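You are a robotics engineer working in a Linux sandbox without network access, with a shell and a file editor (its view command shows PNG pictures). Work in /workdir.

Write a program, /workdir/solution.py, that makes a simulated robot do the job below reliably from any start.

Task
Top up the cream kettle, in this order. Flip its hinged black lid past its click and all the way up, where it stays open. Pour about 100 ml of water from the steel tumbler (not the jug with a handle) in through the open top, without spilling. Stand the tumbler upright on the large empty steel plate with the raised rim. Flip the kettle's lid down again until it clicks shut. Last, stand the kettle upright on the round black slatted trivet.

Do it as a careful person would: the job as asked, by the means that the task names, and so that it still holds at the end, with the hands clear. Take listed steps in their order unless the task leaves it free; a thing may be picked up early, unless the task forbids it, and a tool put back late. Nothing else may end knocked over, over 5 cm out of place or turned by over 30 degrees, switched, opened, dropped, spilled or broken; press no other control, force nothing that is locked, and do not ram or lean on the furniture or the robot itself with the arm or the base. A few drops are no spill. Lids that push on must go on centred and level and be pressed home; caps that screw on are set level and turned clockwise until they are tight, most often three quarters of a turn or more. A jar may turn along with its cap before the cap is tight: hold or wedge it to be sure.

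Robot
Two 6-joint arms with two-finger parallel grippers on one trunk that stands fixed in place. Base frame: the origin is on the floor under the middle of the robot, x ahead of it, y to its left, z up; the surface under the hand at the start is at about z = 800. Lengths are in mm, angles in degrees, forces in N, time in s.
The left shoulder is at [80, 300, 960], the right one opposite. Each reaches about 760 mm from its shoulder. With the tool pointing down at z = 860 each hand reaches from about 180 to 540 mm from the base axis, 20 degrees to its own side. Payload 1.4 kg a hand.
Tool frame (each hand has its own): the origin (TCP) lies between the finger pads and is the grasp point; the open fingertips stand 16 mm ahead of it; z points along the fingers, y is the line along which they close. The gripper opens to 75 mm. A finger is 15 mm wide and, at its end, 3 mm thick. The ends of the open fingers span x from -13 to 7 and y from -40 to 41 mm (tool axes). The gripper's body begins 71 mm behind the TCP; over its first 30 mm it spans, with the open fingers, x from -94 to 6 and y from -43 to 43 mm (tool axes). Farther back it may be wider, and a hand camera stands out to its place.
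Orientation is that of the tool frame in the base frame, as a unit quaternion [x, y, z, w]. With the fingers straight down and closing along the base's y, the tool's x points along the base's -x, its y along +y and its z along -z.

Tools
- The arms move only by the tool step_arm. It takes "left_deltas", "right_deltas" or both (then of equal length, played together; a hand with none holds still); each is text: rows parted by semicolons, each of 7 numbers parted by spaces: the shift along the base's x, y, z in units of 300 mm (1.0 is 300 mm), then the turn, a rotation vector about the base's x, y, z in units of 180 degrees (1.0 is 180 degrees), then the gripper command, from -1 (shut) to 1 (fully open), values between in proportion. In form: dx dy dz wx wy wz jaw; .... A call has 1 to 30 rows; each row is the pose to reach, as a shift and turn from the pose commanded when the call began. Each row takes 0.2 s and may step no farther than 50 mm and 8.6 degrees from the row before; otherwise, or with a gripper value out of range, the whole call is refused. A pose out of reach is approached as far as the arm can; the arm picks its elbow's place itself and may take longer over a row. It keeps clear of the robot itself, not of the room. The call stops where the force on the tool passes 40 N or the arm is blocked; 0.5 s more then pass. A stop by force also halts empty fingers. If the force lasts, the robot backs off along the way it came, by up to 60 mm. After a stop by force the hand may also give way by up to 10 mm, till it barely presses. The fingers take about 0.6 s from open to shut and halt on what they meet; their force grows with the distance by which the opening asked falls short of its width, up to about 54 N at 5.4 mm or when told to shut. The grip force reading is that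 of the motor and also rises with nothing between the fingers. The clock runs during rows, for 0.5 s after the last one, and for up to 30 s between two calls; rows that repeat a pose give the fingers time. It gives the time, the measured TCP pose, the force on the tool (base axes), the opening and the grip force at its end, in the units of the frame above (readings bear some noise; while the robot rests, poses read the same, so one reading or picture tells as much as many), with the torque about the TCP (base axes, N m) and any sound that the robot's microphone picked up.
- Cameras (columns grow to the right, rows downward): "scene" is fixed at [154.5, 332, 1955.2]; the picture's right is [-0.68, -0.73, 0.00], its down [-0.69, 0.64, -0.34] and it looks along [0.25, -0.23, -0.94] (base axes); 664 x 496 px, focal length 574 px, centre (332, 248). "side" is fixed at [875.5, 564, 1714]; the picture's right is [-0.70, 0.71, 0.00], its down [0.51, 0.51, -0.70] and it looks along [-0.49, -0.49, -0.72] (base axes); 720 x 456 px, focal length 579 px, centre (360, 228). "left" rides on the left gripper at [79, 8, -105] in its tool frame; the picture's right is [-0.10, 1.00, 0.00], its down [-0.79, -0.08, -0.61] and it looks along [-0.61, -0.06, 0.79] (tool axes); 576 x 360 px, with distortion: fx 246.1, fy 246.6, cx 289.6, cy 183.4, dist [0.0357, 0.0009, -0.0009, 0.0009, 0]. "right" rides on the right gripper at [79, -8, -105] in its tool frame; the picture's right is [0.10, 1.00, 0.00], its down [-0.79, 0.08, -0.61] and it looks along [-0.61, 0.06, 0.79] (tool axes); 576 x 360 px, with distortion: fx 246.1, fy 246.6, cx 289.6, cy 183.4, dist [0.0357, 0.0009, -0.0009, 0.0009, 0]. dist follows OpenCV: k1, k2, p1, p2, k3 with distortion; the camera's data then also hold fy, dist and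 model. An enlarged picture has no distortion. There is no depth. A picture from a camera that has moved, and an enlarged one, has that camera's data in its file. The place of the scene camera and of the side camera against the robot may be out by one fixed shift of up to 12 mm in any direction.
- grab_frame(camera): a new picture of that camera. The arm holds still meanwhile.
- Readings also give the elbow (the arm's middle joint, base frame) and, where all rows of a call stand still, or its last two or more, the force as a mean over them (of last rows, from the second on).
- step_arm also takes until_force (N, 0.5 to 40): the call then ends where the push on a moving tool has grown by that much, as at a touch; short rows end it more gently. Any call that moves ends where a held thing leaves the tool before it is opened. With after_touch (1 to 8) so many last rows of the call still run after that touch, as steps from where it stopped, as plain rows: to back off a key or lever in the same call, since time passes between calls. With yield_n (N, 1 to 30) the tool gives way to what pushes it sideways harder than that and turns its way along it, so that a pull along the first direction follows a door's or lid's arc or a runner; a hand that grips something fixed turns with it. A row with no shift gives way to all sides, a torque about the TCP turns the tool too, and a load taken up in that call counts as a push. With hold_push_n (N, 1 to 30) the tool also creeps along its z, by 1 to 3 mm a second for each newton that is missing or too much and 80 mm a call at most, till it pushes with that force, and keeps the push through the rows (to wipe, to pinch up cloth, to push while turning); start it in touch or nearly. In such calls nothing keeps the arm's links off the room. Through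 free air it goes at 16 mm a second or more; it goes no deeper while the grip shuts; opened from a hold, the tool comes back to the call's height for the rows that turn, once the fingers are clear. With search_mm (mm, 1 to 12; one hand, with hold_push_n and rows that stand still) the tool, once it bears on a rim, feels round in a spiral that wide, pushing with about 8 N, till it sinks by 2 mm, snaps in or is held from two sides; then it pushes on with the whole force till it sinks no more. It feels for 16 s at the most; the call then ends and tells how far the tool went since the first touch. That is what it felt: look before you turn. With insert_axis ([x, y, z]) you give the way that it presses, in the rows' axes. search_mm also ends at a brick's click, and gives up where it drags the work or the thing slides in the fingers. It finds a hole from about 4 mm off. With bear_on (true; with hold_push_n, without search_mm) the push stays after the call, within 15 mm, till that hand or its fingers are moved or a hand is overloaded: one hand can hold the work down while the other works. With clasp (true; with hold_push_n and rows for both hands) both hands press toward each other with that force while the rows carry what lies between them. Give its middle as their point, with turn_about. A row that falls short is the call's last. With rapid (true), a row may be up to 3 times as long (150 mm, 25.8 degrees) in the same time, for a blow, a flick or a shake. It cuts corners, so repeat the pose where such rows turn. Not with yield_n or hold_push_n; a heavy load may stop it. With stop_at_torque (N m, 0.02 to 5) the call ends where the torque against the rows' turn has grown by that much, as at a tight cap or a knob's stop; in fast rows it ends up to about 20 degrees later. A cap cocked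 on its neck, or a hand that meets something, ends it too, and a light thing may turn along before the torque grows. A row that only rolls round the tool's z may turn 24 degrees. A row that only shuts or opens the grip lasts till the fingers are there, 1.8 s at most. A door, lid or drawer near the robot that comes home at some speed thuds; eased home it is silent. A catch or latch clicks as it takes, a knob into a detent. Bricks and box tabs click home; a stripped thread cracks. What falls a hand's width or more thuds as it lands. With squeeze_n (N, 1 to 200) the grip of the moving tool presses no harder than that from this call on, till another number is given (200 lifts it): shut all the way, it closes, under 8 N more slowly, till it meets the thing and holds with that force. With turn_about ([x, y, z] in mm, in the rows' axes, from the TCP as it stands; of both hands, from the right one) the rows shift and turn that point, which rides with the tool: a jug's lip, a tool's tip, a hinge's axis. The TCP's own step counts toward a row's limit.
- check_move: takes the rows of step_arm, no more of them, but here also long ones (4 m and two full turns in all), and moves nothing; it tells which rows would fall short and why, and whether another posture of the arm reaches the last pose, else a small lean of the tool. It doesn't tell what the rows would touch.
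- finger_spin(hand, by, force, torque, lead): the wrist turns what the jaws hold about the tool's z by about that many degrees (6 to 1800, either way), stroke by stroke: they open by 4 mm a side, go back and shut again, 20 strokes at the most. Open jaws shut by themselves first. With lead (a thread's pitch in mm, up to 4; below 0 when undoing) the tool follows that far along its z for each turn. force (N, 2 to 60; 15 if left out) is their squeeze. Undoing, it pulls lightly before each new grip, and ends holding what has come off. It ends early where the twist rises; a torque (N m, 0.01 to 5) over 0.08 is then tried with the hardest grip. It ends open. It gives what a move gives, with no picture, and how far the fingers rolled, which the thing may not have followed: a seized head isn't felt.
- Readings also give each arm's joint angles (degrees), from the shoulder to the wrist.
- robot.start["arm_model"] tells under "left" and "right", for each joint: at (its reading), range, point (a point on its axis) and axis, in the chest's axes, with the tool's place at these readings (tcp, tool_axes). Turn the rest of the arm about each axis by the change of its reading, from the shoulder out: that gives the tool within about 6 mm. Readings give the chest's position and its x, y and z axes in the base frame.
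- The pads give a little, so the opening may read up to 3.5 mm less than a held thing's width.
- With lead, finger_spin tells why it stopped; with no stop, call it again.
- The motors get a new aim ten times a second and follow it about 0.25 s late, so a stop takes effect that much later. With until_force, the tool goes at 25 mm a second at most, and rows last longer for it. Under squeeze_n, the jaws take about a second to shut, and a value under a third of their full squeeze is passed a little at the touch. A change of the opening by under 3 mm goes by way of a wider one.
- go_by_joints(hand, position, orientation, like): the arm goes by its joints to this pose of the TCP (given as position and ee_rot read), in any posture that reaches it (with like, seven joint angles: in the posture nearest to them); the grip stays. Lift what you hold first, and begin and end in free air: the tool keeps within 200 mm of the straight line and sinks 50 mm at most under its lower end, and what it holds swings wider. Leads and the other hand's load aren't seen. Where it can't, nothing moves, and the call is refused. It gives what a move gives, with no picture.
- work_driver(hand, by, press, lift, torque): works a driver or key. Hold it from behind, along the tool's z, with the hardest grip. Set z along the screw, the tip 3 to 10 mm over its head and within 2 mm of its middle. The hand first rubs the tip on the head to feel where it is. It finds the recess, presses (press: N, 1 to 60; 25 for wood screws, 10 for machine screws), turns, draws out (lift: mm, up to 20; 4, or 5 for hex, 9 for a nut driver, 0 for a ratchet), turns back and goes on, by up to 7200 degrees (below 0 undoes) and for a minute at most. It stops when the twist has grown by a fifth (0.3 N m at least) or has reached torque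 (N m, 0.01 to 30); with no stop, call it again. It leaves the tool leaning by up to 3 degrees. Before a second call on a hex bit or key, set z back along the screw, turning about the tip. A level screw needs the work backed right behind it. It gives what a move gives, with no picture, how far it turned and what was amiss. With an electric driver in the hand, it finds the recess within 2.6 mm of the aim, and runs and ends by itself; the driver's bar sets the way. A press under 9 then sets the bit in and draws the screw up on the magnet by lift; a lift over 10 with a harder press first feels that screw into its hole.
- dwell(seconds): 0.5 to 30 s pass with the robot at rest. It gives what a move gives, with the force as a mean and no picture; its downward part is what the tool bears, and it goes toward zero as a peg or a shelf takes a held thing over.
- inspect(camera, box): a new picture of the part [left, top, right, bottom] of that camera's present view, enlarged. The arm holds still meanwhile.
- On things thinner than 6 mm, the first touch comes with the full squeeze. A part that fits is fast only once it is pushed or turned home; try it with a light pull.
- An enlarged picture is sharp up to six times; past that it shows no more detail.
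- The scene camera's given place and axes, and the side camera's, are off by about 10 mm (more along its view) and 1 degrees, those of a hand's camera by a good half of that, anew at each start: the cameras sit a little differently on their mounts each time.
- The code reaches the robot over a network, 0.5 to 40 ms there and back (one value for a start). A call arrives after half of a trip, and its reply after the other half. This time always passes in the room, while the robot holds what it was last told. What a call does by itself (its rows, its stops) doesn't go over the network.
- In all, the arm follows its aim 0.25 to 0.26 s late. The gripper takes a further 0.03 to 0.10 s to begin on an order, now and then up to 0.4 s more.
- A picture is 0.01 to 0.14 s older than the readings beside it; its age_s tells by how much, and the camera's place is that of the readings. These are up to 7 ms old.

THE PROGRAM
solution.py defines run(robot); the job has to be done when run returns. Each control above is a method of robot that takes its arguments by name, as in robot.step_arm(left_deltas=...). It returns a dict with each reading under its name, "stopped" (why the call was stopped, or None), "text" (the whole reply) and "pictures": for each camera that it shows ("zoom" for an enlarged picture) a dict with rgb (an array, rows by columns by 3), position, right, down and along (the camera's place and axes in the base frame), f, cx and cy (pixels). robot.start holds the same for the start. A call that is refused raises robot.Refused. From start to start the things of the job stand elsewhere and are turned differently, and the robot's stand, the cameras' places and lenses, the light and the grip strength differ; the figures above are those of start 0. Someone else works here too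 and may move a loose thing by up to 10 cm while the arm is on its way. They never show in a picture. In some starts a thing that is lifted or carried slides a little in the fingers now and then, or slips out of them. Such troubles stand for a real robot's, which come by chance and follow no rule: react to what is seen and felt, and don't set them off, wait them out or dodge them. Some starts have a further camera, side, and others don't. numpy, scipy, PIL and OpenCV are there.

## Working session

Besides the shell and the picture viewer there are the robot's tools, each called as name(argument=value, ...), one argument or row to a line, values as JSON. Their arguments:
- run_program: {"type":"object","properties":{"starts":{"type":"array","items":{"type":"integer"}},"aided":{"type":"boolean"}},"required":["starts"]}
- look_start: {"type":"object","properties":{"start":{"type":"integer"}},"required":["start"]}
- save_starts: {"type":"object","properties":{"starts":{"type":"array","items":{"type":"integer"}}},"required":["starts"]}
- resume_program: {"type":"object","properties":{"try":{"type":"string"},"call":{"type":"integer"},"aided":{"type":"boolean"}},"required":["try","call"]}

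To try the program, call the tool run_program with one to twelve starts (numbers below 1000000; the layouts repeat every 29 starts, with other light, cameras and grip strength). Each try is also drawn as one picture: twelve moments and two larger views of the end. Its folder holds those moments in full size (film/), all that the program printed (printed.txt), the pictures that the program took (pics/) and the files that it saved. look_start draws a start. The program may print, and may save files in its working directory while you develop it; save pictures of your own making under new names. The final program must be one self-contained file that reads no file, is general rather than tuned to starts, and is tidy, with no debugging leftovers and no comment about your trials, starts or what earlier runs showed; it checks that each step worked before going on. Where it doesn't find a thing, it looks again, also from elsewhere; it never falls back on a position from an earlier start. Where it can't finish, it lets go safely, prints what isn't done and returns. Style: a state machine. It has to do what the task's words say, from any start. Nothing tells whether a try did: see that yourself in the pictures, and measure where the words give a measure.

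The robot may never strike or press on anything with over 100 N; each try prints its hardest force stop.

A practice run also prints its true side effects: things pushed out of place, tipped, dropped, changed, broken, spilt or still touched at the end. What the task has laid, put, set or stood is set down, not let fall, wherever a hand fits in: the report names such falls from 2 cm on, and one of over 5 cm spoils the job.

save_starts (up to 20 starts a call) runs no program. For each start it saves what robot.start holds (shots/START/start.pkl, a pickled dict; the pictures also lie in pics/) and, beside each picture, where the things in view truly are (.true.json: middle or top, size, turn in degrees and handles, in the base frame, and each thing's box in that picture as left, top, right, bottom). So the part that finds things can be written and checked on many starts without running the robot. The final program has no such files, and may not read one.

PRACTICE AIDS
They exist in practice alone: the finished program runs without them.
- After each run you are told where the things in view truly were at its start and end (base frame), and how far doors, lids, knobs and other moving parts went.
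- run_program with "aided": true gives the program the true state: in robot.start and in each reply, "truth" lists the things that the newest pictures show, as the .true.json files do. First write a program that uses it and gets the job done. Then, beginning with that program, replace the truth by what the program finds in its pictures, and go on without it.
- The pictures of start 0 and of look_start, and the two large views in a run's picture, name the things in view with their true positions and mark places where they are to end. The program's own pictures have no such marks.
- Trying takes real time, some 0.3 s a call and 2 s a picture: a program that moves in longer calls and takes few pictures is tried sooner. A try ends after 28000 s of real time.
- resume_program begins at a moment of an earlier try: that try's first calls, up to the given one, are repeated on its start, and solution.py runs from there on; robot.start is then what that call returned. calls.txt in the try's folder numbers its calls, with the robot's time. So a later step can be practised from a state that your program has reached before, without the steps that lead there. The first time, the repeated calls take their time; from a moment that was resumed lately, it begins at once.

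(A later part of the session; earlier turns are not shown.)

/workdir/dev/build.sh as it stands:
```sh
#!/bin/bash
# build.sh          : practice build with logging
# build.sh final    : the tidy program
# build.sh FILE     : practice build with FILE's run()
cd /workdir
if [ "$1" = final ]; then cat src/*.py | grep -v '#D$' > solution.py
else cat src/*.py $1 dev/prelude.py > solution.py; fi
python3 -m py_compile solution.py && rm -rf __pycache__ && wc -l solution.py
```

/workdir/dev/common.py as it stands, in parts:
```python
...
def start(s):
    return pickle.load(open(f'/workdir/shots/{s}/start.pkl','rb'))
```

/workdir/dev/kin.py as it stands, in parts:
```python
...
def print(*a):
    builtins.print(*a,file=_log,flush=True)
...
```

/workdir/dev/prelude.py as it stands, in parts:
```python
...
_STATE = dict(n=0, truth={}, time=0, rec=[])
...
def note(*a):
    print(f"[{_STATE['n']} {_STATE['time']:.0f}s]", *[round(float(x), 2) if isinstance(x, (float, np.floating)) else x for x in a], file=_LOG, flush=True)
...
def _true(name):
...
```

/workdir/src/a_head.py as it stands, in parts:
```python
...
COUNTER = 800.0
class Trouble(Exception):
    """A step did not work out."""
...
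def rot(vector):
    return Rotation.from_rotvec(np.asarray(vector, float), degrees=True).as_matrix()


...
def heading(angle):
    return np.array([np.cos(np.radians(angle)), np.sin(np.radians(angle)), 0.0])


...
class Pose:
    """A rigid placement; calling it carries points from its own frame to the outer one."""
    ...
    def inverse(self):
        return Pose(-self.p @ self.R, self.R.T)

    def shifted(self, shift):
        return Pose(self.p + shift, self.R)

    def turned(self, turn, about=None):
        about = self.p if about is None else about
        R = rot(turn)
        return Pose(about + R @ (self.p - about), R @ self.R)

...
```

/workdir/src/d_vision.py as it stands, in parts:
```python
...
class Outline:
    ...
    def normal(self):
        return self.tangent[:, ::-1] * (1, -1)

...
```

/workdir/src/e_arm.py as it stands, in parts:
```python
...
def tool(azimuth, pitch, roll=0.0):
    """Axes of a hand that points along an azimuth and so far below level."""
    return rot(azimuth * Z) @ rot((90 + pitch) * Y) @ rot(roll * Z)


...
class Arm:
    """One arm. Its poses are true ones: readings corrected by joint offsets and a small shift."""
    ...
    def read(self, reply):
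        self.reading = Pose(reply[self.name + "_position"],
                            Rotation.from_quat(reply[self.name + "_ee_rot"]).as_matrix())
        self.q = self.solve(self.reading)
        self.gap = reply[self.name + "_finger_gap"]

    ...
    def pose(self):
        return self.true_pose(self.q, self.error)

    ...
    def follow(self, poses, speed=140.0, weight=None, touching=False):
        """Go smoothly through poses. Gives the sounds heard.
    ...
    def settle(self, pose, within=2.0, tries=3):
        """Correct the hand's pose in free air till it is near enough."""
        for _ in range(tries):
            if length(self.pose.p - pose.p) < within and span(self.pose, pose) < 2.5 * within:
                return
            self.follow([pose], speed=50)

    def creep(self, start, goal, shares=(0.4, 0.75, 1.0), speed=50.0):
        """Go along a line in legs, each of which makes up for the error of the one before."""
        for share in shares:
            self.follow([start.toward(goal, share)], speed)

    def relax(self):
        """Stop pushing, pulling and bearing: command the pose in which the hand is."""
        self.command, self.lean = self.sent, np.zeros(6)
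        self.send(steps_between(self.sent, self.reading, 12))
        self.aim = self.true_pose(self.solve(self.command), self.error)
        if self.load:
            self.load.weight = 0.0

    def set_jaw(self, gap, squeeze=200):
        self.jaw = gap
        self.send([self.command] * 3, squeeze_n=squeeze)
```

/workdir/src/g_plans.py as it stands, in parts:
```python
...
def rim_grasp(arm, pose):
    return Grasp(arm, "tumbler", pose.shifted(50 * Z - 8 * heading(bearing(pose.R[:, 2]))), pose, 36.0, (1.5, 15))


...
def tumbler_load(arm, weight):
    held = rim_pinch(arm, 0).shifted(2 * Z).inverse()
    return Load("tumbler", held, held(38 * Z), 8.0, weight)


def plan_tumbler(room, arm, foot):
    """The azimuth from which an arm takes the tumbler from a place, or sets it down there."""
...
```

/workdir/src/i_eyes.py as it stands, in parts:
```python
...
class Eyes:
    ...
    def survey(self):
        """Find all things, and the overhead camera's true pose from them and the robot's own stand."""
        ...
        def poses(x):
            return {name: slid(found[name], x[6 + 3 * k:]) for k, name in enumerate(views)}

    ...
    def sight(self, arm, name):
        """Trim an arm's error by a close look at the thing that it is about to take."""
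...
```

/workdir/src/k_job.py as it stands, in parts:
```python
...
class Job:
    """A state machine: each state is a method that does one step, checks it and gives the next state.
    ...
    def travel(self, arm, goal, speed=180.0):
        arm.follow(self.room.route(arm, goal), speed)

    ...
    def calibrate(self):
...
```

resume_program(
  try="029_start9",
  call=31,
  aided=true,
)

```text
start 9: the program ran to its end; ended at 201 s after 94 calls; force stops 0; side effects: none; picture: runs/031_start9/film.png
truly, at the start (base frame, mm): kettle lid middle [501.0, -54.0, 999.0], turned to -0.0 degrees (shut 0.0, open 82.0); steel tumbler middle [574.0, 166.0, 848.0], turned -24.0 degrees; kettle middle [494.0, -27.0, 898.0], turned 107.0 degrees; rimmed steel plate middle [514.0, 406.0, 811.0], turned -2.0 degrees; trivet middle [462.0, -269.0, 809.0], turned -177.0 degrees; kitchen scale tare button middle [679.0, -320.0, 819.0], slid to -0.0 (shut 0.0, open 2.0); spoon middle [682.0, 295.0, 809.0], turned -88.0 degrees; kettle switch middle [580.0, 24.0, 822.0], turned to -0.0 degrees (shut 0.0, open 14.0); noodle saucepan middle [749.0, 382.0, 846.0], turned -87.0 degrees; kitchen scale middle [765.0, -265.0, 809.0], turned -90.0 degrees; school tiffin box lid middle [735.0, 125.0, 852.0], turned -90.0 degrees; school tiffin box middle [735.0, 125.0, 828.0], turned -90.0 degrees; fork middle [798.0, 265.0, 811.0], turned -90.0 degrees; checked dish cloth middle [764.0, -57.0, 802.0], its own corners [[660.0, 45.0, 804.0], [662.0, -161.0, 801.0], [869.0, -157.0, 801.0], [865.0, 45.0, 801.0]], 100% lying open
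truly, at the end (base frame, mm): kettle lid middle [501.0, -54.0, 999.0], turned to -0.0 degrees (shut 0.0, open 82.0); steel tumbler middle [665.0, 162.0, 848.0], turned 44.0 degrees; kettle middle [494.0, -27.0, 898.0], turned 107.0 degrees; rimmed steel plate middle [514.0, 406.0, 811.0], turned -2.0 degrees; trivet middle [462.0, -269.0, 809.0], turned -177.0 degrees; spoon middle [682.0, 295.0, 809.0], turned -88.0 degrees; school tiffin box lid middle [753.0, 116.0, 852.0], turned -91.0 degrees; school tiffin box middle [753.0, 116.0, 828.0], turned -91.0 degrees; fork middle [799.0, 265.0, 811.0], turned -89.0 degrees; kettle switch middle [580.0, 24.0, 822.0], turned to -0.0 degrees (shut 0.0, open 14.0); masala cup middle [855.0, 325.0, 811.0], turned -90.0 degrees; noodle saucepan middle [749.0, 382.0, 846.0], turned -87.0 degrees; checked dish cloth middle [764.0, -57.0, 802.0], its own corners [[660.0, 45.0, 804.0], [662.0, -161.0, 801.0], [869.0, -157.0, 801.0], [865.0, 45.0, 801.0]], 100% lying open; steel water jug middle [935.0, 137.0, 876.0], turned -140.0 degrees; steel stew bowl middle [945.0, 272.0, 826.0], turned -90.0 degrees; blender speed dial middle [892.0, -25.0, 885.0], turned to 0.0 degrees (shut 0.0, open 120.0)
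truly, parts that move: kettle lid turns from 0 (shut) to 82 (open) degrees: -0 at the start, -0 to -0 on the way, -0 at the end; kitchen scale tare button slides from 0 (shut) to 2 (open) mm: -0 at the start, -0 to -0 on the way, -0 at the end; kettle switch turns from 0 (shut) to 14 (open) degrees: -0 at the start, -0 to -0 on the way, -0 at the end; blender speed dial turns from 0 (shut) to 120 (open) degrees: 0 at the start, 0 to 0 on the way, 0 at the end
14 12.4 [1. 1. 0. 0. 1.] | 11.2 [ 6.  4. 30.  3.  3.] [ 0.5  1.9 33.8] | 11.2 [  7.   0. 114.   2.   4.] [  1.1   0.2 119.6]
14 12.8 [1. 0. 0. 0. 0.] | 9.9 [ 9.  0. 32.  7.  5.] [ 0.9  1.  37.1] | 9.9 [ 10.  -1. 113.   7.   6.] [  1.2   0.5 119.7]
200 12.4 [5. 1. 0. 4. 0.] | 12.2 [ 4.  2. 33.  4.  1.] [ 0.2  0.8 36. ] | 12.2 [  5.   2. 120.   4.   1.] [  1.    0.6 122.5]
200 12.1 [ 3. -1.  0.  4.  1.] | 11.9 [ 3.  5. 31.  6.  2.] [ 0.2  2.3 35.7] | 11.9 [  5.   2. 114.   5.   2.] [  1.4  -0.4 119.3]
14 12.8 [3. 0. 0. 0. 0.] | 11.3 [ 5.  3. 33.  4.  3.] [ 0.2  0.7 37.6] | 11.2 [  7.   1. 116.   3.   3.] [  1.4   1.  120.8]
200 11.0 [ 6. -1. -1.  8.  1.] | 10.4 [ 5.  1. 30.  9.  2.] [-0.7  0.2 34.2] | 10.4 [  8.   0. 115.   9.   3.] [  1.6   0.4 121.1]
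8 13.1 [ 2. -1.  0.  4.  0.] | 10.3 [ 8. -1. 24. 10.  3.] [ 0.3  0.4 34.4] | 10.1 [ 13.  -3. 114.  10.   7.] [  1.2   0.5 128.2]
5 12.2 [ 2. -1.  0.  4.  0.] | 9.2 [ 9.  0. 22. 11.  2.] [ 1.5  1.7 34.3] | 9.2 [  9.  -2. 119.  11.   4.] [  0.2   0.8 133.1]
200 12.4 [4. 0. 0. 1. 1.] | 10.3 [ 6.  1. 30.  4.  4.] [-0.   2.2 36.1] | 10.3 [  7.  -2. 123.   5.   6.] [ -0.5  -1.3 130.4]
```

```bash
cd /workdir && cat > /tmp/e_grip.py <<'E'
GRIPS = [(32, 81, 3, 32, 11, 22), (32, 81, 3, 32, 11, 200), (42, 81, 1, 32.5, 10, 22), (42, 81, 1, 32.5, 10, 200), (52, 81, -2, 33, 10, 22), (42, 73, 3, 31, 9, 22)] * 4
def run(robot):
    global rim_pinch
    job = Job(robot); job.survey(); job.arms = job.arms[:1]; job.calibrate()
    arm = job.arms[0]; rng = np.random.default_rng(1)
    foot = job.room.poses["tumbler"].p
    _, azimuth = plan_tumbler(job.room, arm, foot)
    g = rim_grasp(arm, rim_pinch(arm, azimuth).shifted(foot))
    job.travel(arm, g.near); job.eyes.sight(arm, "tumbler"); arm.jaw = 36
    for pitch, z, fwd, side, roll, squeeze in GRIPS:
        def rim_pinch(arm, azimuth):
            return Pose(R=rot(azimuth * Z)) @ Pose((fwd, side * arm.side, z), rot(-roll * arm.side * X) @ tool(0, pitch))
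        t = _true("tumbler")
        if t[4] > 20: break
        p = rim_pinch(arm, azimuth).shifted((*t[:2], COUNTER)).shifted(rng.normal(0, 1.2, 3))
        def state():
            T = _STATE["truth"]["steel tumbler"]; c = np.array(T["centre"], float)
            d = (arm.pose @ rim_pinch(arm, 0).inverse()).inverse()(c) - 48 * Z
            return "%4.1f (%3.0f %3.0f %3.0f) %2.0f |" % (arm.gap, *d, T["tilt"])
        out = []
        try:
            arm.follow([p.shifted(45 * Z)], 100); arm.creep(p.shifted(45 * Z), p, (0.7, 1)); arm.settle(p, 2.5, 1)
            out.append(state()); arm.set_jaw(0, squeeze); out.append(state())
            arm.load = tumbler_load(arm, 0.0)
            home = rim_pinch(arm, azimuth).shifted(foot)
            arm.follow([p.shifted(45 * Z)], 45, weight=2.4); out.append(state())
            if arm.gap < 4: raise Trouble("lost")
            arm.follow([home.shifted(220 * Z - 40 * X).turned(26 * heading(azimuth - 35))], 130)
            arm.follow([home.shifted(25 * Z)], 130); out.append(state())
            t = _true("tumbler")
            arm.follow([arm.pose.shifted(foot - t[:3] - Z)], 30)
            arm.follow([arm.aim], 30, weight=0.0, touching=True)
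        except Trouble as e:
            out.append(str(e)[-60:])
        note("G", pitch, z, fwd, "%3d" % squeeze, *out)
        arm.load = None
        try: arm.relax()
        except Trouble as e: pass
        arm.set_jaw(36)
        arm.follow([arm.pose.shifted(45 * Z)], 80)
E
dev/build.sh /tmp/e_grip.py
```

```text
1955 solution.py
```

run_program(
  starts=[9,8],
  aided=true,
)

```text
start 9: the program ran to its end; ended at 531 s after 307 calls; force stops 0; side effects: spilled 20 ml or g; something was spilt; picture: runs/032_start9/film.png
truly, at the start (base frame, mm): kettle lid middle [501.0, -54.0, 999.0], turned to -0.0 degrees (shut 0.0, open 82.0); steel tumbler middle [574.0, 166.0, 848.0], turned -24.0 degrees; kettle middle [494.0, -27.0, 898.0], turned 107.0 degrees; rimmed steel plate middle [514.0, 406.0, 811.0], turned -2.0 degrees; trivet middle [462.0, -269.0, 809.0], turned -177.0 degrees; kitchen scale tare button middle [679.0, -320.0, 819.0], slid to -0.0 (shut 0.0, open 2.0); spoon middle [682.0, 295.0, 809.0], turned -88.0 degrees; kettle switch middle [580.0, 24.0, 822.0], turned to -0.0 degrees (shut 0.0, open 14.0); noodle saucepan middle [749.0, 382.0, 846.0], turned -87.0 degrees; kitchen scale middle [765.0, -265.0, 809.0], turned -90.0 degrees; school tiffin box lid middle [735.0, 125.0, 852.0], turned -90.0 degrees; school tiffin box middle [735.0, 125.0, 828.0], turned -90.0 degrees; fork middle [798.0, 265.0, 811.0], turned -90.0 degrees; checked dish cloth middle [764.0, -57.0, 802.0], its own corners [[660.0, 45.0, 804.0], [662.0, -161.0, 801.0], [869.0, -157.0, 801.0], [865.0, 45.0, 801.0]], 100% lying open
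truly, at the end (base frame, mm): kettle lid middle [501.0, -54.0, 999.0], turned to -0.0 degrees (shut 0.0, open 82.0); steel tumbler middle [578.0, 167.0, 848.0], turned 143.0 degrees; kettle middle [494.0, -27.0, 898.0], turned 107.0 degrees; rimmed steel plate middle [514.0, 406.0, 811.0], turned -2.0 degrees; trivet middle [462.0, -269.0, 809.0], turned -177.0 degrees; spoon middle [682.0, 295.0, 809.0], turned -88.0 degrees; school tiffin box lid middle [735.0, 125.0, 852.0], turned -90.0 degrees; kettle switch middle [580.0, 24.0, 822.0], turned to 0.0 degrees (shut 0.0, open 14.0); school tiffin box middle [735.0, 125.0, 828.0], turned -90.0 degrees; fork middle [798.0, 265.0, 811.0], turned -90.0 degrees; noodle saucepan middle [749.0, 382.0, 846.0], turned -87.0 degrees; masala cup middle [855.0, 325.0, 811.0], turned -90.0 degrees; checked dish cloth middle [764.0, -57.0, 802.0], its own corners [[660.0, 45.0, 804.0], [662.0, -161.0, 801.0], [869.0, -157.0, 801.0], [865.0, 45.0, 801.0]], 100% lying open; steel water jug middle [935.0, 137.0, 876.0], turned -140.0 degrees; blender speed dial middle [892.0, -25.0, 885.0], turned to 0.0 degrees (shut 0.0, open 120.0); steel stew bowl middle [945.0, 272.0, 826.0], turned -90.0 degrees
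truly, parts that move: kettle lid turns from 0 (shut) to 82 (open) degrees: -0 at the start, -0 to -0 on the way, -0 at the end; kitchen scale tare button slides from 0 (shut) to 2 (open) mm: -0 at the start, -0 to -0 on the way, -0 at the end; kettle switch turns from 0 (shut) to 14 (open) degrees: -0 at the start, -0 to -0 on the way, 0 at the end; blender speed dial turns from 0 (shut) to 120 (open) degrees: 0 at the start, 0 to 0 on the way, 0 at the end

start 8: the program ran to its end; ended at 290 s after 165 calls; force stops 0; side effects: tumbler tipped; spilled 156 ml or g; something was spilt; picture: runs/032_start8/film.png
truly, at the start (base frame, mm): kettle lid middle [515.0, -101.0, 999.0], turned to -0.0 degrees (shut 0.0, open 82.0); steel tumbler middle [520.0, 111.0, 848.0], turned -91.0 degrees; kettle middle [524.0, -74.0, 898.0], turned 72.0 degrees; rimmed steel plate middle [467.0, 322.0, 811.0], turned 0.0 degrees; trivet middle [470.0, -345.0, 809.0], turned -5.0 degrees; kitchen scale tare button middle [679.0, -370.0, 819.0], slid to -0.0 (shut 0.0, open 2.0); spoon middle [682.0, 245.0, 809.0], turned -88.0 degrees; kettle switch middle [623.0, -80.0, 822.0], turned to -0.0 degrees (shut 0.0, open 14.0); noodle saucepan middle [749.0, 332.0, 846.0], turned -87.0 degrees; kitchen scale middle [765.0, -315.0, 809.0], turned -90.0 degrees; school tiffin box lid middle [735.0, 75.0, 852.0], turned -90.0 degrees; school tiffin box middle [735.0, 75.0, 828.0], turned -90.0 degrees; checked dish cloth middle [764.0, -107.0, 802.0], its own corners [[660.0, -5.0, 804.0], [662.0, -211.0, 801.0], [869.0, -207.0, 801.0], [865.0, -5.0, 801.0]], 100% lying open; fork middle [798.0, 215.0, 811.0], turned -90.0 degrees
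truly, at the end (base frame, mm): kettle lid middle [515.0, -101.0, 999.0], turned to -0.0 degrees (shut 0.0, open 82.0); steel tumbler middle [524.0, 123.0, 833.0], turned -27.0 degrees; kettle middle [524.0, -74.0, 898.0], turned 72.0 degrees; rimmed steel plate middle [467.0, 322.0, 811.0], turned 0.0 degrees; trivet middle [470.0, -345.0, 809.0], turned -5.0 degrees; spoon middle [682.0, 245.0, 809.0], turned -88.0 degrees; school tiffin box lid middle [735.0, 75.0, 852.0], turned -90.0 degrees; school tiffin box middle [735.0, 75.0, 828.0], turned -90.0 degrees; kettle switch middle [623.0, -80.0, 822.0], turned to 0.0 degrees (shut 0.0, open 14.0); fork middle [798.0, 215.0, 811.0], turned -90.0 degrees; noodle saucepan middle [749.0, 332.0, 846.0], turned -87.0 degrees; checked dish cloth middle [764.0, -107.0, 802.0], its own corners [[660.0, -5.0, 804.0], [662.0, -211.0, 801.0], [869.0, -207.0, 801.0], [865.0, -5.0, 801.0]], 100% lying open; masala cup middle [855.0, 275.0, 811.0], turned -90.0 degrees; blender speed dial middle [892.0, -75.0, 885.0], turned to 0.0 degrees (shut 0.0, open 120.0); steel water jug middle [935.0, 87.0, 876.0], turned -140.0 degrees
truly, parts that move: kettle lid turns from 0 (shut) to 82 (open) degrees: -0 at the start, -0 to -0 on the way, -0 at the end; kitchen scale tare button slides from 0 (shut) to 2 (open) mm: -0 at the start, -0 to -0 on the way, -0 at the end; kettle switch turns from 0 (shut) to 14 (open) degrees: -0 at the start, -0 to -0 on the way, 0 at the end; blender speed dial turns from 0 (shut) to 120 (open) degrees: 0 at the start, 0 to 0 on the way, 0 at the end
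```

```bash
cd /workdir; for s in 9 8; do echo start $s; grep '\] G ' runs/032_start$s/log.txt | sed -E 's/^\[([0-9]+) [0-9]+s\] G (.*)/\2 #\1/' | sort -s -k1,4; done
```

```text
start 9
32 81 3  22 35.8 (  0  -1   1)  0 | 13.7 ( -0   4  -0)  1 |  9.5 (  6   2  -5)  6 |  9.5 (  7   0  -4)  8 | #34
32 81 3  22 35.6 (  1   0   1)  0 | 14.0 ( -1   3  -1)  1 |  9.5 (  8  -0  -5)  7 |  9.4 (  8   0  -4)  9 | #106
32 81 3  22 36.4 (  0   2   0)  0 | 14.6 ( -1   3   0)  1 |  8.5 ( 12   2 -12)  8 |  7.0 ( 24   4 -22) 18 | #178
32 81 3  22 36.4 ( -1   1  -1)  0 | 14.0 ( -1   3  -1)  1 |  9.5 (  7   2  -6)  7 |  9.4 (  8   0  -5)  9 | #250
32 81 3 200 35.5 (  2  -1  -0)  0 | 11.5 (  4   1  -3)  4 | 11.3 (  3   4  -6)  3 | 11.3 (  3   2  -5)  5 | #46
32 81 3 200 36.4 (  0  -2  -2)  0 | 12.2 (  2   3  -3)  3 | 11.3 (  3   2  -7)  4 | 11.2 (  4   2  -6)  6 | #118
32 81 3 200 36.0 (  0   2   0)  0 | 13.9 (  0   3  -1)  1 | 11.9 (  3   5  -4)  4 | 10.3 (  8   1  -5)  9 | #190
32 81 3 200 36.4 ( -1   2   0)  0 | 13.1 (  1   4  -1)  3 | 13.0 ( -0   2  -4)  2 | ng left the tool; the commanded pose is now the measured one #260
42 73 3  22 35.8 ( -0  -1   1)  0 | 13.5 ( -1   4   2)  2 | 11.9 (  1   3  -3)  4 | 11.7 (  1   2  -2)  6 | #94
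42 73 3  22 36.0 ( -3  -2  -2)  0 | 13.1 ( -0   4  -1)  1 | 11.3 (  2   1  -4)  3 | 11.3 (  2   1  -4)  5 | #166
42 73 3  22 36.2 (  1  -1   1)  0 | 13.3 ( -1   4   0)  1 | 11.3 (  2   1  -4)  4 | 11.3 (  2   2  -4)  6 | #238
42 73 3  22 35.8 ( -0  -1   0)  0 | 13.3 ( -1   3   1)  1 | 11.3 (  1   2  -3)  4 | 10.6 (  6   1  -2) 10 | #304
42 81 1  22 36.4 ( -0  -1  -1)  0 | 10.8 ( -0   1  -1)  1 | 10.4 ( -1   2  -4)  3 |  8.8 (  6  -0  -4)  7 | #58
42 81 1  22 36.2 (  3   3  -1)  0 | 10.6 (  1   2   0)  2 | 10.4 (  0   4  -3)  3 |  8.6 (  9   0  -6) 10 | #130
42 81 1  22 36.2 ( -1   1   1)  0 | 11.3 (  0   2   1)  1 | 11.2 ( -1   2  -1)  3 | 11.2 ( -1   2  -1)  3 | #202
42 81 1  22 36.0 ( -1  -1  -0)  0 | 10.6 (  0   1  -0)  1 | 10.3 ( -0   3  -3)  4 | 10.1 ( -1   3  -2)  5 | #272
42 81 1 200 35.6 ( -2   0  -1)  0 |  9.7 (  2   2  -2)  2 |  9.5 (  0   4  -6)  5 |  9.5 (  0   3  -4)  5 | #70
42 81 1 200 36.4 (  1   0   0)  0 |  9.2 (  1   1  -0)  1 |  9.2 ( -1   3  -3)  2 |  9.2 ( -0   1  -2)  2 | #142
42 81 1 200 36.2 ( -1  -1   0)  0 | 10.4 (  1   1  -1)  2 | 10.3 ( -1   4  -4)  3 | 10.3 ( -0   3  -3)  4 | #214
42 81 1 200 36.2 (  1   0   0)  0 |  9.7 (  1   2  -0)  2 | ng left the tool; the commanded pose is now the measured one #280
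52 81 -2  22 35.5 (  1   0   1)  0 |  9.9 ( -0   1   6)  1 |  9.9 ( -1   2   3)  1 |  9.9 ( -2   1   4)  2 | #82
52 81 -2  22 36.2 ( -2   0   3)  0 |  9.0 ( -1   1   3)  0 |  9.0 ( -1   2   1)  0 |  9.0 ( -2   1   1)  1 | #154
52 81 -2  22 36.2 ( -0  -1   0)  0 |  9.4 ( -1   1   3)  1 |  9.2 ( -0   3  -1)  1 |  9.2 ( -0   0   0)  3 | #226
52 81 -2  22 36.0 (  0  -1   3)  0 |  9.9 (  0   2   7)  1 |  9.7 ( -1   2   3)  1 |  9.7 ( -1   2   4)  2 | #292
start 8
32 81 3  22 35.6 ( -0  -2  -0)  0 | 12.8 ( -3   2  -4)  1 | 11.2 (  1   2  -6)  4 | 11.2 (  0   2  -6)  5 | #34
32 81 3  22 36.4 (  1   1  -2)  0 | 13.6 ( -3   1  -2)  1 |  8.4 ( 10   1  -8) 10 |  8.4 ( 10   1  -8) 12 | #106
32 81 3 200 36.0 (  2  -1  -0)  0 | 12.0 ( -1   2  -2)  4 | 11.6 ( -0   3  -4)  5 | 11.2 ( -0   2  -4)  6 | #46
32 81 3 200 36.4 (  1  -2  -1)  0 | 10.4 ( -1   2  -4)  5 |  9.2 (  3   1  -4)  5 |  9.2 (  3   0  -4)  7 | #118
42 73 3  22 35.6 ( -2   0  -0)  0 | 13.6 ( -5   3  -1)  1 | 11.2 (  0   2  -5)  5 | 11.2 ( -1   1  -4)  6 | #94
42 73 3  22 36.0 ( -3  -2  -3)  0 | 12.8 ( -5   4  -3)  2 |  5.6 (  7   9 -41) 19 |  5.2 (  5  23 -43) 34 | #162
42 81 1  22 36.4 (  0  -0   0)  0 | 11.2 ( -4   2  -1)  1 |  9.6 (  1   2  -4)  5 |  9.2 (  1   2  -4)  7 | #58
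42 81 1  22 36.0 (  1   3   1)  0 | 10.0 ( -4   2   1)  2 | 10.0 ( -3   2  -0)  2 | 10.0 ( -3   1  -0)  3 | #130
42 81 1 200 36.4 (  0  -0  -1)  0 | 10.0 ( -2   3  -2)  2 | 10.0 ( -2   3  -3)  4 |  8.8 (  2   1  -4)  8 | #70
42 81 1 200 36.0 ( -0  -1  -0)  0 |  9.2 ( -3   0  -1)  2 |  9.2 ( -2   2  -2)  2 |  8.4 (  2   0  -3)  6 | #142
52 81 -2  22 35.6 (  0   0   1)  0 |  9.6 ( -4   1   2)  1 |  9.2 ( -3   1  -1)  1 |  8.8 (  2   0  -3)  5 | #82
52 81 -2  22 35.6 ( -3  -0  -1)  0 |  8.8 ( -4   1   2)  1 | ng left the tool; the commanded pose is now the measured one #150
```

run_program(
  starts=[4,14],
  aided=true,
)

```text
start 4: the program ran to its end; ended at 293 s after 167 calls; force stops 0; side effects: tumbler tipped; spilled 159 ml or g; something was spilt; picture: runs/033_start4/film.png
truly, at the start (base frame, mm): kettle lid middle [498.0, -42.0, 999.0], turned to -0.0 degrees (shut 0.0, open 82.0); steel tumbler middle [506.0, 196.0, 848.0], turned 99.0 degrees; kettle middle [526.0, -38.0, 898.0], turned 8.0 degrees; rimmed steel plate middle [547.0, 420.0, 811.0], turned -92.0 degrees; trivet middle [559.0, -300.0, 809.0], turned 95.0 degrees; kettle switch middle [564.0, -131.0, 822.0], turned to -0.0 degrees (shut 0.0, open 14.0); kitchen scale tare button middle [729.0, -320.0, 819.0], slid to -0.0 (shut 0.0, open 2.0); spoon middle [732.0, 295.0, 809.0], turned -88.0 degrees; noodle saucepan middle [799.0, 382.0, 846.0], turned -87.0 degrees; kitchen scale middle [815.0, -265.0, 809.0], turned -90.0 degrees; school tiffin box lid middle [785.0, 125.0, 852.0], turned -90.0 degrees; school tiffin box middle [785.0, 125.0, 828.0], turned -90.0 degrees
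truly, at the end (base frame, mm): kettle lid middle [498.0, -42.0, 999.0], turned to -0.0 degrees (shut 0.0, open 82.0); steel tumbler middle [505.0, 217.0, 833.0], turned 157.0 degrees; kettle middle [526.0, -38.0, 898.0], turned 8.0 degrees; rimmed steel plate middle [547.0, 420.0, 811.0], turned -92.0 degrees; trivet middle [559.0, -300.0, 809.0], turned 95.0 degrees; spoon middle [732.0, 295.0, 809.0], turned -88.0 degrees; school tiffin box lid middle [785.0, 125.0, 852.0], turned -90.0 degrees; school tiffin box middle [785.0, 125.0, 828.0], turned -90.0 degrees; kettle switch middle [564.0, -131.0, 822.0], turned to 0.0 degrees (shut 0.0, open 14.0); noodle saucepan middle [799.0, 382.0, 846.0], turned -87.0 degrees; fork middle [848.0, 265.0, 811.0], turned -90.0 degrees
truly, parts that move: kettle lid turns from 0 (shut) to 82 (open) degrees: -0 at the start, -0 to -0 on the way, -0 at the end; kettle switch turns from 0 (shut) to 14 (open) degrees: -0 at the start, -0 to -0 on the way, 0 at the end; kitchen scale tare button slides from 0 (shut) to 2 (open) mm: -0 at the start, -0 to -0 on the way, -0 at the end

start 14: the program ran to its end; ended at 543 s after 313 calls; force stops 0; side effects: none; picture: runs/033_start14/film.png
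truly, at the start (base frame, mm): kettle lid middle [522.0, -43.0, 999.0], turned to -0.0 degrees (shut 0.0, open 82.0); steel tumbler middle [458.0, 172.0, 848.0], turned 16.0 degrees; kettle middle [518.0, -15.0, 898.0], turned 100.0 degrees; rimmed steel plate middle [521.0, 369.0, 811.0], turned 93.0 degrees; trivet middle [481.0, -276.0, 809.0], turned 91.0 degrees; kitchen scale tare button middle [679.0, -320.0, 819.0], slid to -0.0 (shut 0.0, open 2.0); spoon middle [682.0, 295.0, 809.0], turned -88.0 degrees; kettle switch middle [609.0, 25.0, 822.0], turned to -0.0 degrees (shut 0.0, open 14.0); noodle saucepan middle [749.0, 382.0, 846.0], turned -87.0 degrees; kitchen scale middle [765.0, -265.0, 809.0], turned -90.0 degrees; school tiffin box lid middle [735.0, 125.0, 852.0], turned -90.0 degrees; school tiffin box middle [735.0, 125.0, 828.0], turned -90.0 degrees; fork middle [798.0, 265.0, 811.0], turned -90.0 degrees
truly, at the end (base frame, mm): kettle lid middle [522.0, -43.0, 999.0], turned to -0.0 degrees (shut 0.0, open 82.0); steel tumbler middle [464.0, 175.0, 848.0], turned -21.0 degrees; kettle middle [518.0, -15.0, 898.0], turned 100.0 degrees; rimmed steel plate middle [521.0, 369.0, 811.0], turned 93.0 degrees; trivet middle [481.0, -276.0, 809.0], turned 91.0 degrees; kettle switch middle [609.0, 25.0, 822.0], turned to -0.0 degrees (shut 0.0, open 14.0); spoon middle [682.0, 295.0, 809.0], turned -88.0 degrees; school tiffin box lid middle [735.0, 125.0, 852.0], turned -90.0 degrees; school tiffin box middle [735.0, 125.0, 828.0], turned -90.0 degrees; fork middle [798.0, 265.0, 811.0], turned -90.0 degrees; noodle saucepan middle [749.0, 382.0, 846.0], turned -87.0 degrees; checked dish cloth middle [764.0, -57.0, 802.0], its own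 corners [[660.0, 45.0, 804.0], [662.0, -161.0, 801.0], [869.0, -157.0, 801.0], [865.0, 45.0, 801.0]], 100% lying open; masala cup middle [855.0, 325.0, 811.0], turned -90.0 degrees
truly, parts that move: kettle lid turns from 0 (shut) to 82 (open) degrees: -0 at the start, -0 to -0 on the way, -0 at the end; kitchen scale tare button slides from 0 (shut) to 2 (open) mm: -0 at the start, -0 to -0 on the way, -0 at the end; kettle switch turns from 0 (shut) to 14 (open) degrees: -0 at the start, -0 to -0 on the way, -0 at the end
```

```bash
cd /workdir; for s in 4 14; do echo start $s; grep '\] G ' runs/033_start$s/log.txt | sed -E 's/^\[([0-9]+) [0-9]+s\] G (.{11,12}) 3[56]\.[^|]*\|(.*)/\2\3 #\1/' | sort -s -k1,4; done; grep -h '!!' runs/032*/log.txt | sed -E 's/ +/ /g' | cut -c1-200
```

```text
start 4
32 81 3  22 14.3 ( -2   3  -2)  1 |  8.7 ( 10  -0  -7)  9 |  8.7 ( 10   0  -6) 11 | #34
32 81 3  22 13.9 ( -1   2  -3)  1 | 11.8 (  1   2  -6)  3 |  9.9 (  7  -1  -7)  9 | #104
32 81 3 200 11.5 (  0   3  -3)  2 | 10.5 (  2   2  -6)  2 |  8.7 (  8  -2  -5) 10 | #46
32 81 3 200 12.4 (  1   3  -3)  3 | 12.4 ( -1   4  -4)  3 |  9.6 (  9   0  -5) 12 | #116
42 73 3  22 13.6 ( -2   5   0)  2 | 13.3 ( -3   2  -2)  2 | ng left the tool; the commanded pose is now the measured one #92
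42 73 3  22 13.0 ( -3   3  -2)  1 |  6.2 ( 15  11 -42) 20 |  5.6 ( 15  22 -44) 34 | #164
42 81 1  22 10.8 ( -2   2  -0)  1 | 10.8 ( -2   2  -3)  3 | 10.8 ( -2   2  -2)  3 | #59
42 81 1  22 11.2 ( -2   2  -2)  1 | 10.5 ( -2   4  -4)  3 | 10.5 ( -2   2  -4)  4 | #128
42 81 1 200 10.2 ( -0   3  -0)  2 | 10.2 ( -2   2  -3)  2 | 10.2 ( -1   2  -2)  3 | #71
42 81 1 200 10.5 ( -1   2  -0)  2 | 10.5 ( -1   5  -2)  2 | 10.5 ( -2   1  -1)  4 | #140
52 81 -2  22  9.3 ( -1  -0   2)  1 |  9.0 ( -3  -0   1)  0 |  8.7 (  1   1  -0)  4 | #83
52 81 -2  22  9.6 ( -3   1   2)  0 |  9.6 ( -4   3   1)  1 |  9.3 ( -1   0  -0)  3 | #152
start 14
32 81 3  22 12.9 ( -3   1  -2)  1 | 11.2 (  1   1  -6)  4 | 10.9 (  0   2  -6)  5 | #34
32 81 3  22 13.3 ( -3   2  -2)  2 |  8.8 (  8   1  -7)  9 |  8.8 (  8   1  -6) 10 | #106
32 81 3  22 13.3 ( -5   3  -2)  1 | 10.5 (  1   3  -5)  4 | 10.5 (  1   2  -6)  5 | #178
32 81 3  22 12.9 ( -4   3  -2)  2 |  9.5 (  3   1  -4)  5 |  9.5 (  2   0  -5)  7 | #250
32 81 3 200 11.6 ( -2   2  -5)  3 | 10.5 (  1   2  -6)  5 | 10.5 (  1   2  -6)  6 | #46
32 81 3 200 10.2 ( -1   1  -3)  4 |  9.5 (  1   3  -6)  4 |  9.5 (  1   1  -5)  5 | #118
32 81 3 200 10.9 ( -0   1  -2)  6 |  9.5 (  3   2  -4)  6 |  9.2 (  3   1  -3)  8 | #190
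32 81 3 200 10.2 (  1   2  -1)  8 |  9.5 (  4   2  -2)  7 |  9.5 (  3   1  -2)  9 | #262
42 73 3  22 13.6 ( -6   3  -1)  2 | 11.6 ( -3   3  -4)  4 | 11.6 ( -3   3  -3)  5 | #94
42 73 3  22 13.3 ( -5   2  -3)  1 |  9.9 (  1   0  -6)  5 |  9.9 (  0   1  -5)  7 | #166
42 73 3  22 12.9 ( -4   3  -2)  2 | 10.2 ( -0   2  -4)  5 | 10.2 ( -0   2  -4)  6 | #238
42 73 3  22 12.9 ( -4   2  -1)  3 | 11.6 ( -2   3  -4)  5 | 11.6 ( -3   3  -3)  5 | #310
42 81 1  22  9.9 ( -4   2   1)  1 |  9.9 ( -4   2  -1)  3 |  9.9 ( -4   1  -1)  2 | #58
42 81 1  22 10.9 ( -4   2   1)  1 | 10.9 ( -3   3  -1)  3 | 10.9 ( -4   2  -1)  3 | #130
42 81 1  22  9.9 ( -4   2   0)  2 |  9.9 ( -3   1  -1)  2 |  9.9 ( -4   1  -1)  3 | #202
42 81 1  22 10.9 ( -4   2   2)  2 | 10.5 ( -3   3   0)  2 | 10.5 ( -4   2   1)  4 | #274
42 81 1 200  8.8 ( -1   2  -4)  3 |  8.5 ( -1   2  -5)  4 |  8.5 ( -1   2  -5)  4 | #70
42 81 1 200  9.5 ( -3   2  -0)  2 |  9.5 ( -3   2  -2)  2 |  9.5 ( -3   1  -2)  3 | #142
42 81 1 200  9.2 ( -2   2  -0)  3 |  9.2 ( -2   3  -1)  2 |  9.2 ( -3   1  -1)  3 | #214
42 81 1 200  9.9 ( -3   2   0)  3 |  9.9 ( -3   3  -1)  3 |  9.9 ( -3   2  -1)  4 | #286
52 81 -2  22  9.2 ( -2   0   1)  2 |  8.8 ( -1   2  -1)  2 |  8.8 ( -1   1  -1)  3 | #82
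52 81 -2  22  9.2 ( -4   1   3)  1 |  9.2 ( -4   3   3)  1 |  9.2 ( -4   2   3)  1 | #154
52 81 -2  22  8.8 ( -2  -1   1)  1 |  8.8 ( -2   1  -2)  1 |  8.5 ( -2   1  -1)  3 | #226
52 81 -2  22  9.5 ( -3  -0   3)  2 |  9.2 ( -2   2   1)  1 |  9.2 ( -2   2   1)  3 | #298
[150 263s] mv l [545.7 138.3 934.2] e [ 6.5 -1.7 8.7] [-0.6 -1.5 0.3] F [ 0.5 -0.3 0.8] gap 0.0 w 2.4 !! {'stopped': 'stopped in row 8 (left hand): the held thing left the tool; the commanded pose is 
[259 449s] mv l [ 549.1 195.1 1127.4] e [ 4. -0.4 26.4] [-1.2 -4.1 0.1] F [ 0.1 1.2 -0.4] gap 0.0 w 2.4 !! {'heard': 'thud'}
[260 449s] mv l [ 549.2 195.3 1127. ] e [-35.9 -0.2 221. ] [ 15.7 -23.9 0.9] F [ 1.1 0.1 -0.2] gap 0.0 w 2.4 !! {'stopped': 'stopped in row 1 (left hand): the held thing left the tool; the commanded p
[280 484s] mv l [593.5 201.5 935.2] e [8.7 1.1 9.8] [ 0.1 -2.4 0.3] F [-0.5 -0.2 -0.1] gap 0.0 w 2.4 !! {'stopped': 'stopped in row 7 (left hand): the held thing left the tool; the commanded pose is n
```

```bash
cd /workdir && sed -n 148,152p runs/032_start8/calls.txt | cut -c1-200; cat > /tmp/e_slip.py <<'E'
def run(robot):
    arm = Arm(robot, "left"); arm.jaw = 0
    p0 = arm.pose
    print(arm.gap, _true("tumbler"), robot.start["left_gripper_force"])
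    for k, dz in enumerate((20, 15, 10, 8, 8, 8, 8, 8, 0, 0, 10, 10, 0)):
        r = robot.step_arm(left_deltas="%f 0 %f 0 %f 0 -1" % (0.15 * dz / 300 * (k < 3), dz / 300, -dz / 15 / 180 * (k < 3))); arm.read(r)
        print(k, round(r["time"], 1), arm.pose.p - p0.p, arm.gap, r["left_gripper_force"], _true("tumbler"), r["stopped"], r.get("heard"))
E
dev/build.sh /tmp/e_slip.py
```

```text
148 257.7 s step_arm
149 260.6 s step_arm
150 263.4 s step_arm
151 264.1 s step_arm
152 265.4 s step_arm
1922 solution.py
```

resume_program(
  try="032_start8",
  call=149,
  aided=true,
)

```text
start 8: the program ran to its end; ended at 271 s after 13 calls; force stops 0; side effects: none; picture: runs/034_start8/film.png
truly, at the start (base frame, mm): kettle lid middle [515.0, -101.0, 999.0], turned to -0.0 degrees (shut 0.0, open 82.0); steel tumbler middle [520.0, 111.0, 848.0], turned -91.0 degrees; kettle middle [524.0, -74.0, 898.0], turned 72.0 degrees; rimmed steel plate middle [467.0, 322.0, 811.0], turned 0.0 degrees; trivet middle [470.0, -345.0, 809.0], turned -5.0 degrees; kitchen scale tare button middle [679.0, -370.0, 819.0], slid to -0.0 (shut 0.0, open 2.0); spoon middle [682.0, 245.0, 809.0], turned -88.0 degrees; kettle switch middle [623.0, -80.0, 822.0], turned to -0.0 degrees (shut 0.0, open 14.0); noodle saucepan middle [749.0, 332.0, 846.0], turned -87.0 degrees; kitchen scale middle [765.0, -315.0, 809.0], turned -90.0 degrees; school tiffin box lid middle [735.0, 75.0, 852.0], turned -90.0 degrees; school tiffin box middle [735.0, 75.0, 828.0], turned -90.0 degrees; checked dish cloth middle [764.0, -107.0, 802.0], its own corners [[660.0, -5.0, 804.0], [662.0, -211.0, 801.0], [869.0, -207.0, 801.0], [865.0, -5.0, 801.0]], 100% lying open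; fork middle [798.0, 215.0, 811.0], turned -90.0 degrees
truly, at the end (base frame, mm): kettle lid middle [515.0, -101.0, 999.0], turned to -0.0 degrees (shut 0.0, open 82.0); steel tumbler middle [536.0, 131.0, 848.0], turned -70.0 degrees; kettle middle [524.0, -74.0, 898.0], turned 72.0 degrees; rimmed steel plate middle [467.0, 322.0, 811.0], turned 0.0 degrees; trivet middle [470.0, -345.0, 809.0], turned -5.0 degrees; spoon middle [682.0, 245.0, 809.0], turned -88.0 degrees; school tiffin box lid middle [735.0, 75.0, 852.0], turned -90.0 degrees; school tiffin box middle [735.0, 75.0, 828.0], turned -90.0 degrees; kettle switch middle [623.0, -80.0, 822.0], turned to -0.0 degrees (shut 0.0, open 14.0); fork middle [798.0, 215.0, 811.0], turned -90.0 degrees; noodle saucepan middle [749.0, 332.0, 846.0], turned -87.0 degrees; checked dish cloth middle [764.0, -107.0, 802.0], its own corners [[660.0, -5.0, 804.0], [662.0, -211.0, 801.0], [869.0, -207.0, 801.0], [865.0, -5.0, 801.0]], 100% lying open; masala cup middle [855.0, 275.0, 811.0], turned -90.0 degrees; steel water jug middle [935.0, 87.0, 876.0], turned -140.0 degrees; blender speed dial middle [892.0, -75.0, 885.0], turned to 0.0 degrees (shut 0.0, open 120.0); steel stew bowl middle [945.0, 222.0, 826.0], turned -90.0 degrees
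truly, parts that move: kettle lid turns from 0 (shut) to 82 (open) degrees: -0 at the start, -0 to -0 on the way, -0 at the end; kitchen scale tare button slides from 0 (shut) to 2 (open) mm: -0 at the start, -0 to -0 on the way, -0 at the end; kettle switch turns from 0 (shut) to 14 (open) degrees: -0 at the start, -0 to -0 on the way, -0 at the end; blender speed dial turns from 0 (shut) to 120 (open) degrees: 0 at the start, 0 to 0 on the way, 0 at the end
8.8 [525. 111. 800. -75.   1.] 37.9
0 261.4 [-4.5  0.3  1.1] 8.8 38.3 [520. 113. 800. -75.   1.] None None
1 262.1 [-6.2  4.5  6.3] 8.8 38.6 [518. 117. 803. -74.   2.] None None
2 262.9 [-3.1  3.4 16.7] 8.8 38.3 [521. 117. 814. -74.   1.] None None
3 263.6 [-2.5  4.  24.7] 8.8 38.2 [522. 116. 823. -74.   1.] None None
4 264.8 [ 5.6  2.1 51.1] 0.0 25.0 [536. 131. 800. -70.   0.] None None
5 265.5 [ 5.6  2.1 51.3] 0.0 24.8 [536. 131. 800. -70.   0.] stopped in row 1 (left hand): the held thing left the tool; the commanded pose is now the measured one None
6 266.2 [ 4.4  2.  53.6] 0.0 25.1 [536. 131. 800. -70.   0.] None None
7 266.9 [ 5.7  2.3 61.4] 0.0 24.7 [536. 131. 800. -70.   0.] None None
8 267.7 [ 5.8  2.4 61.6] 0.0 24.6 [536. 131. 800. -70.   0.] None None
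9 268.4 [ 5.8  2.4 61.6] 0.0 24.5 [536. 131. 800. -70.   0.] None None
10 269.1 [ 5.1  2.1 67.8] 0.0 24.7 [536. 131. 800. -70.   0.] None None
11 269.8 [ 5.1  2.9 78. ] 0.0 24.5 [536. 131. 800. -70.   0.] None None
12 270.6 [ 5.1  2.7 77.9] 0.0 25.1 [536. 131. 800. -70.   0.] None None
```

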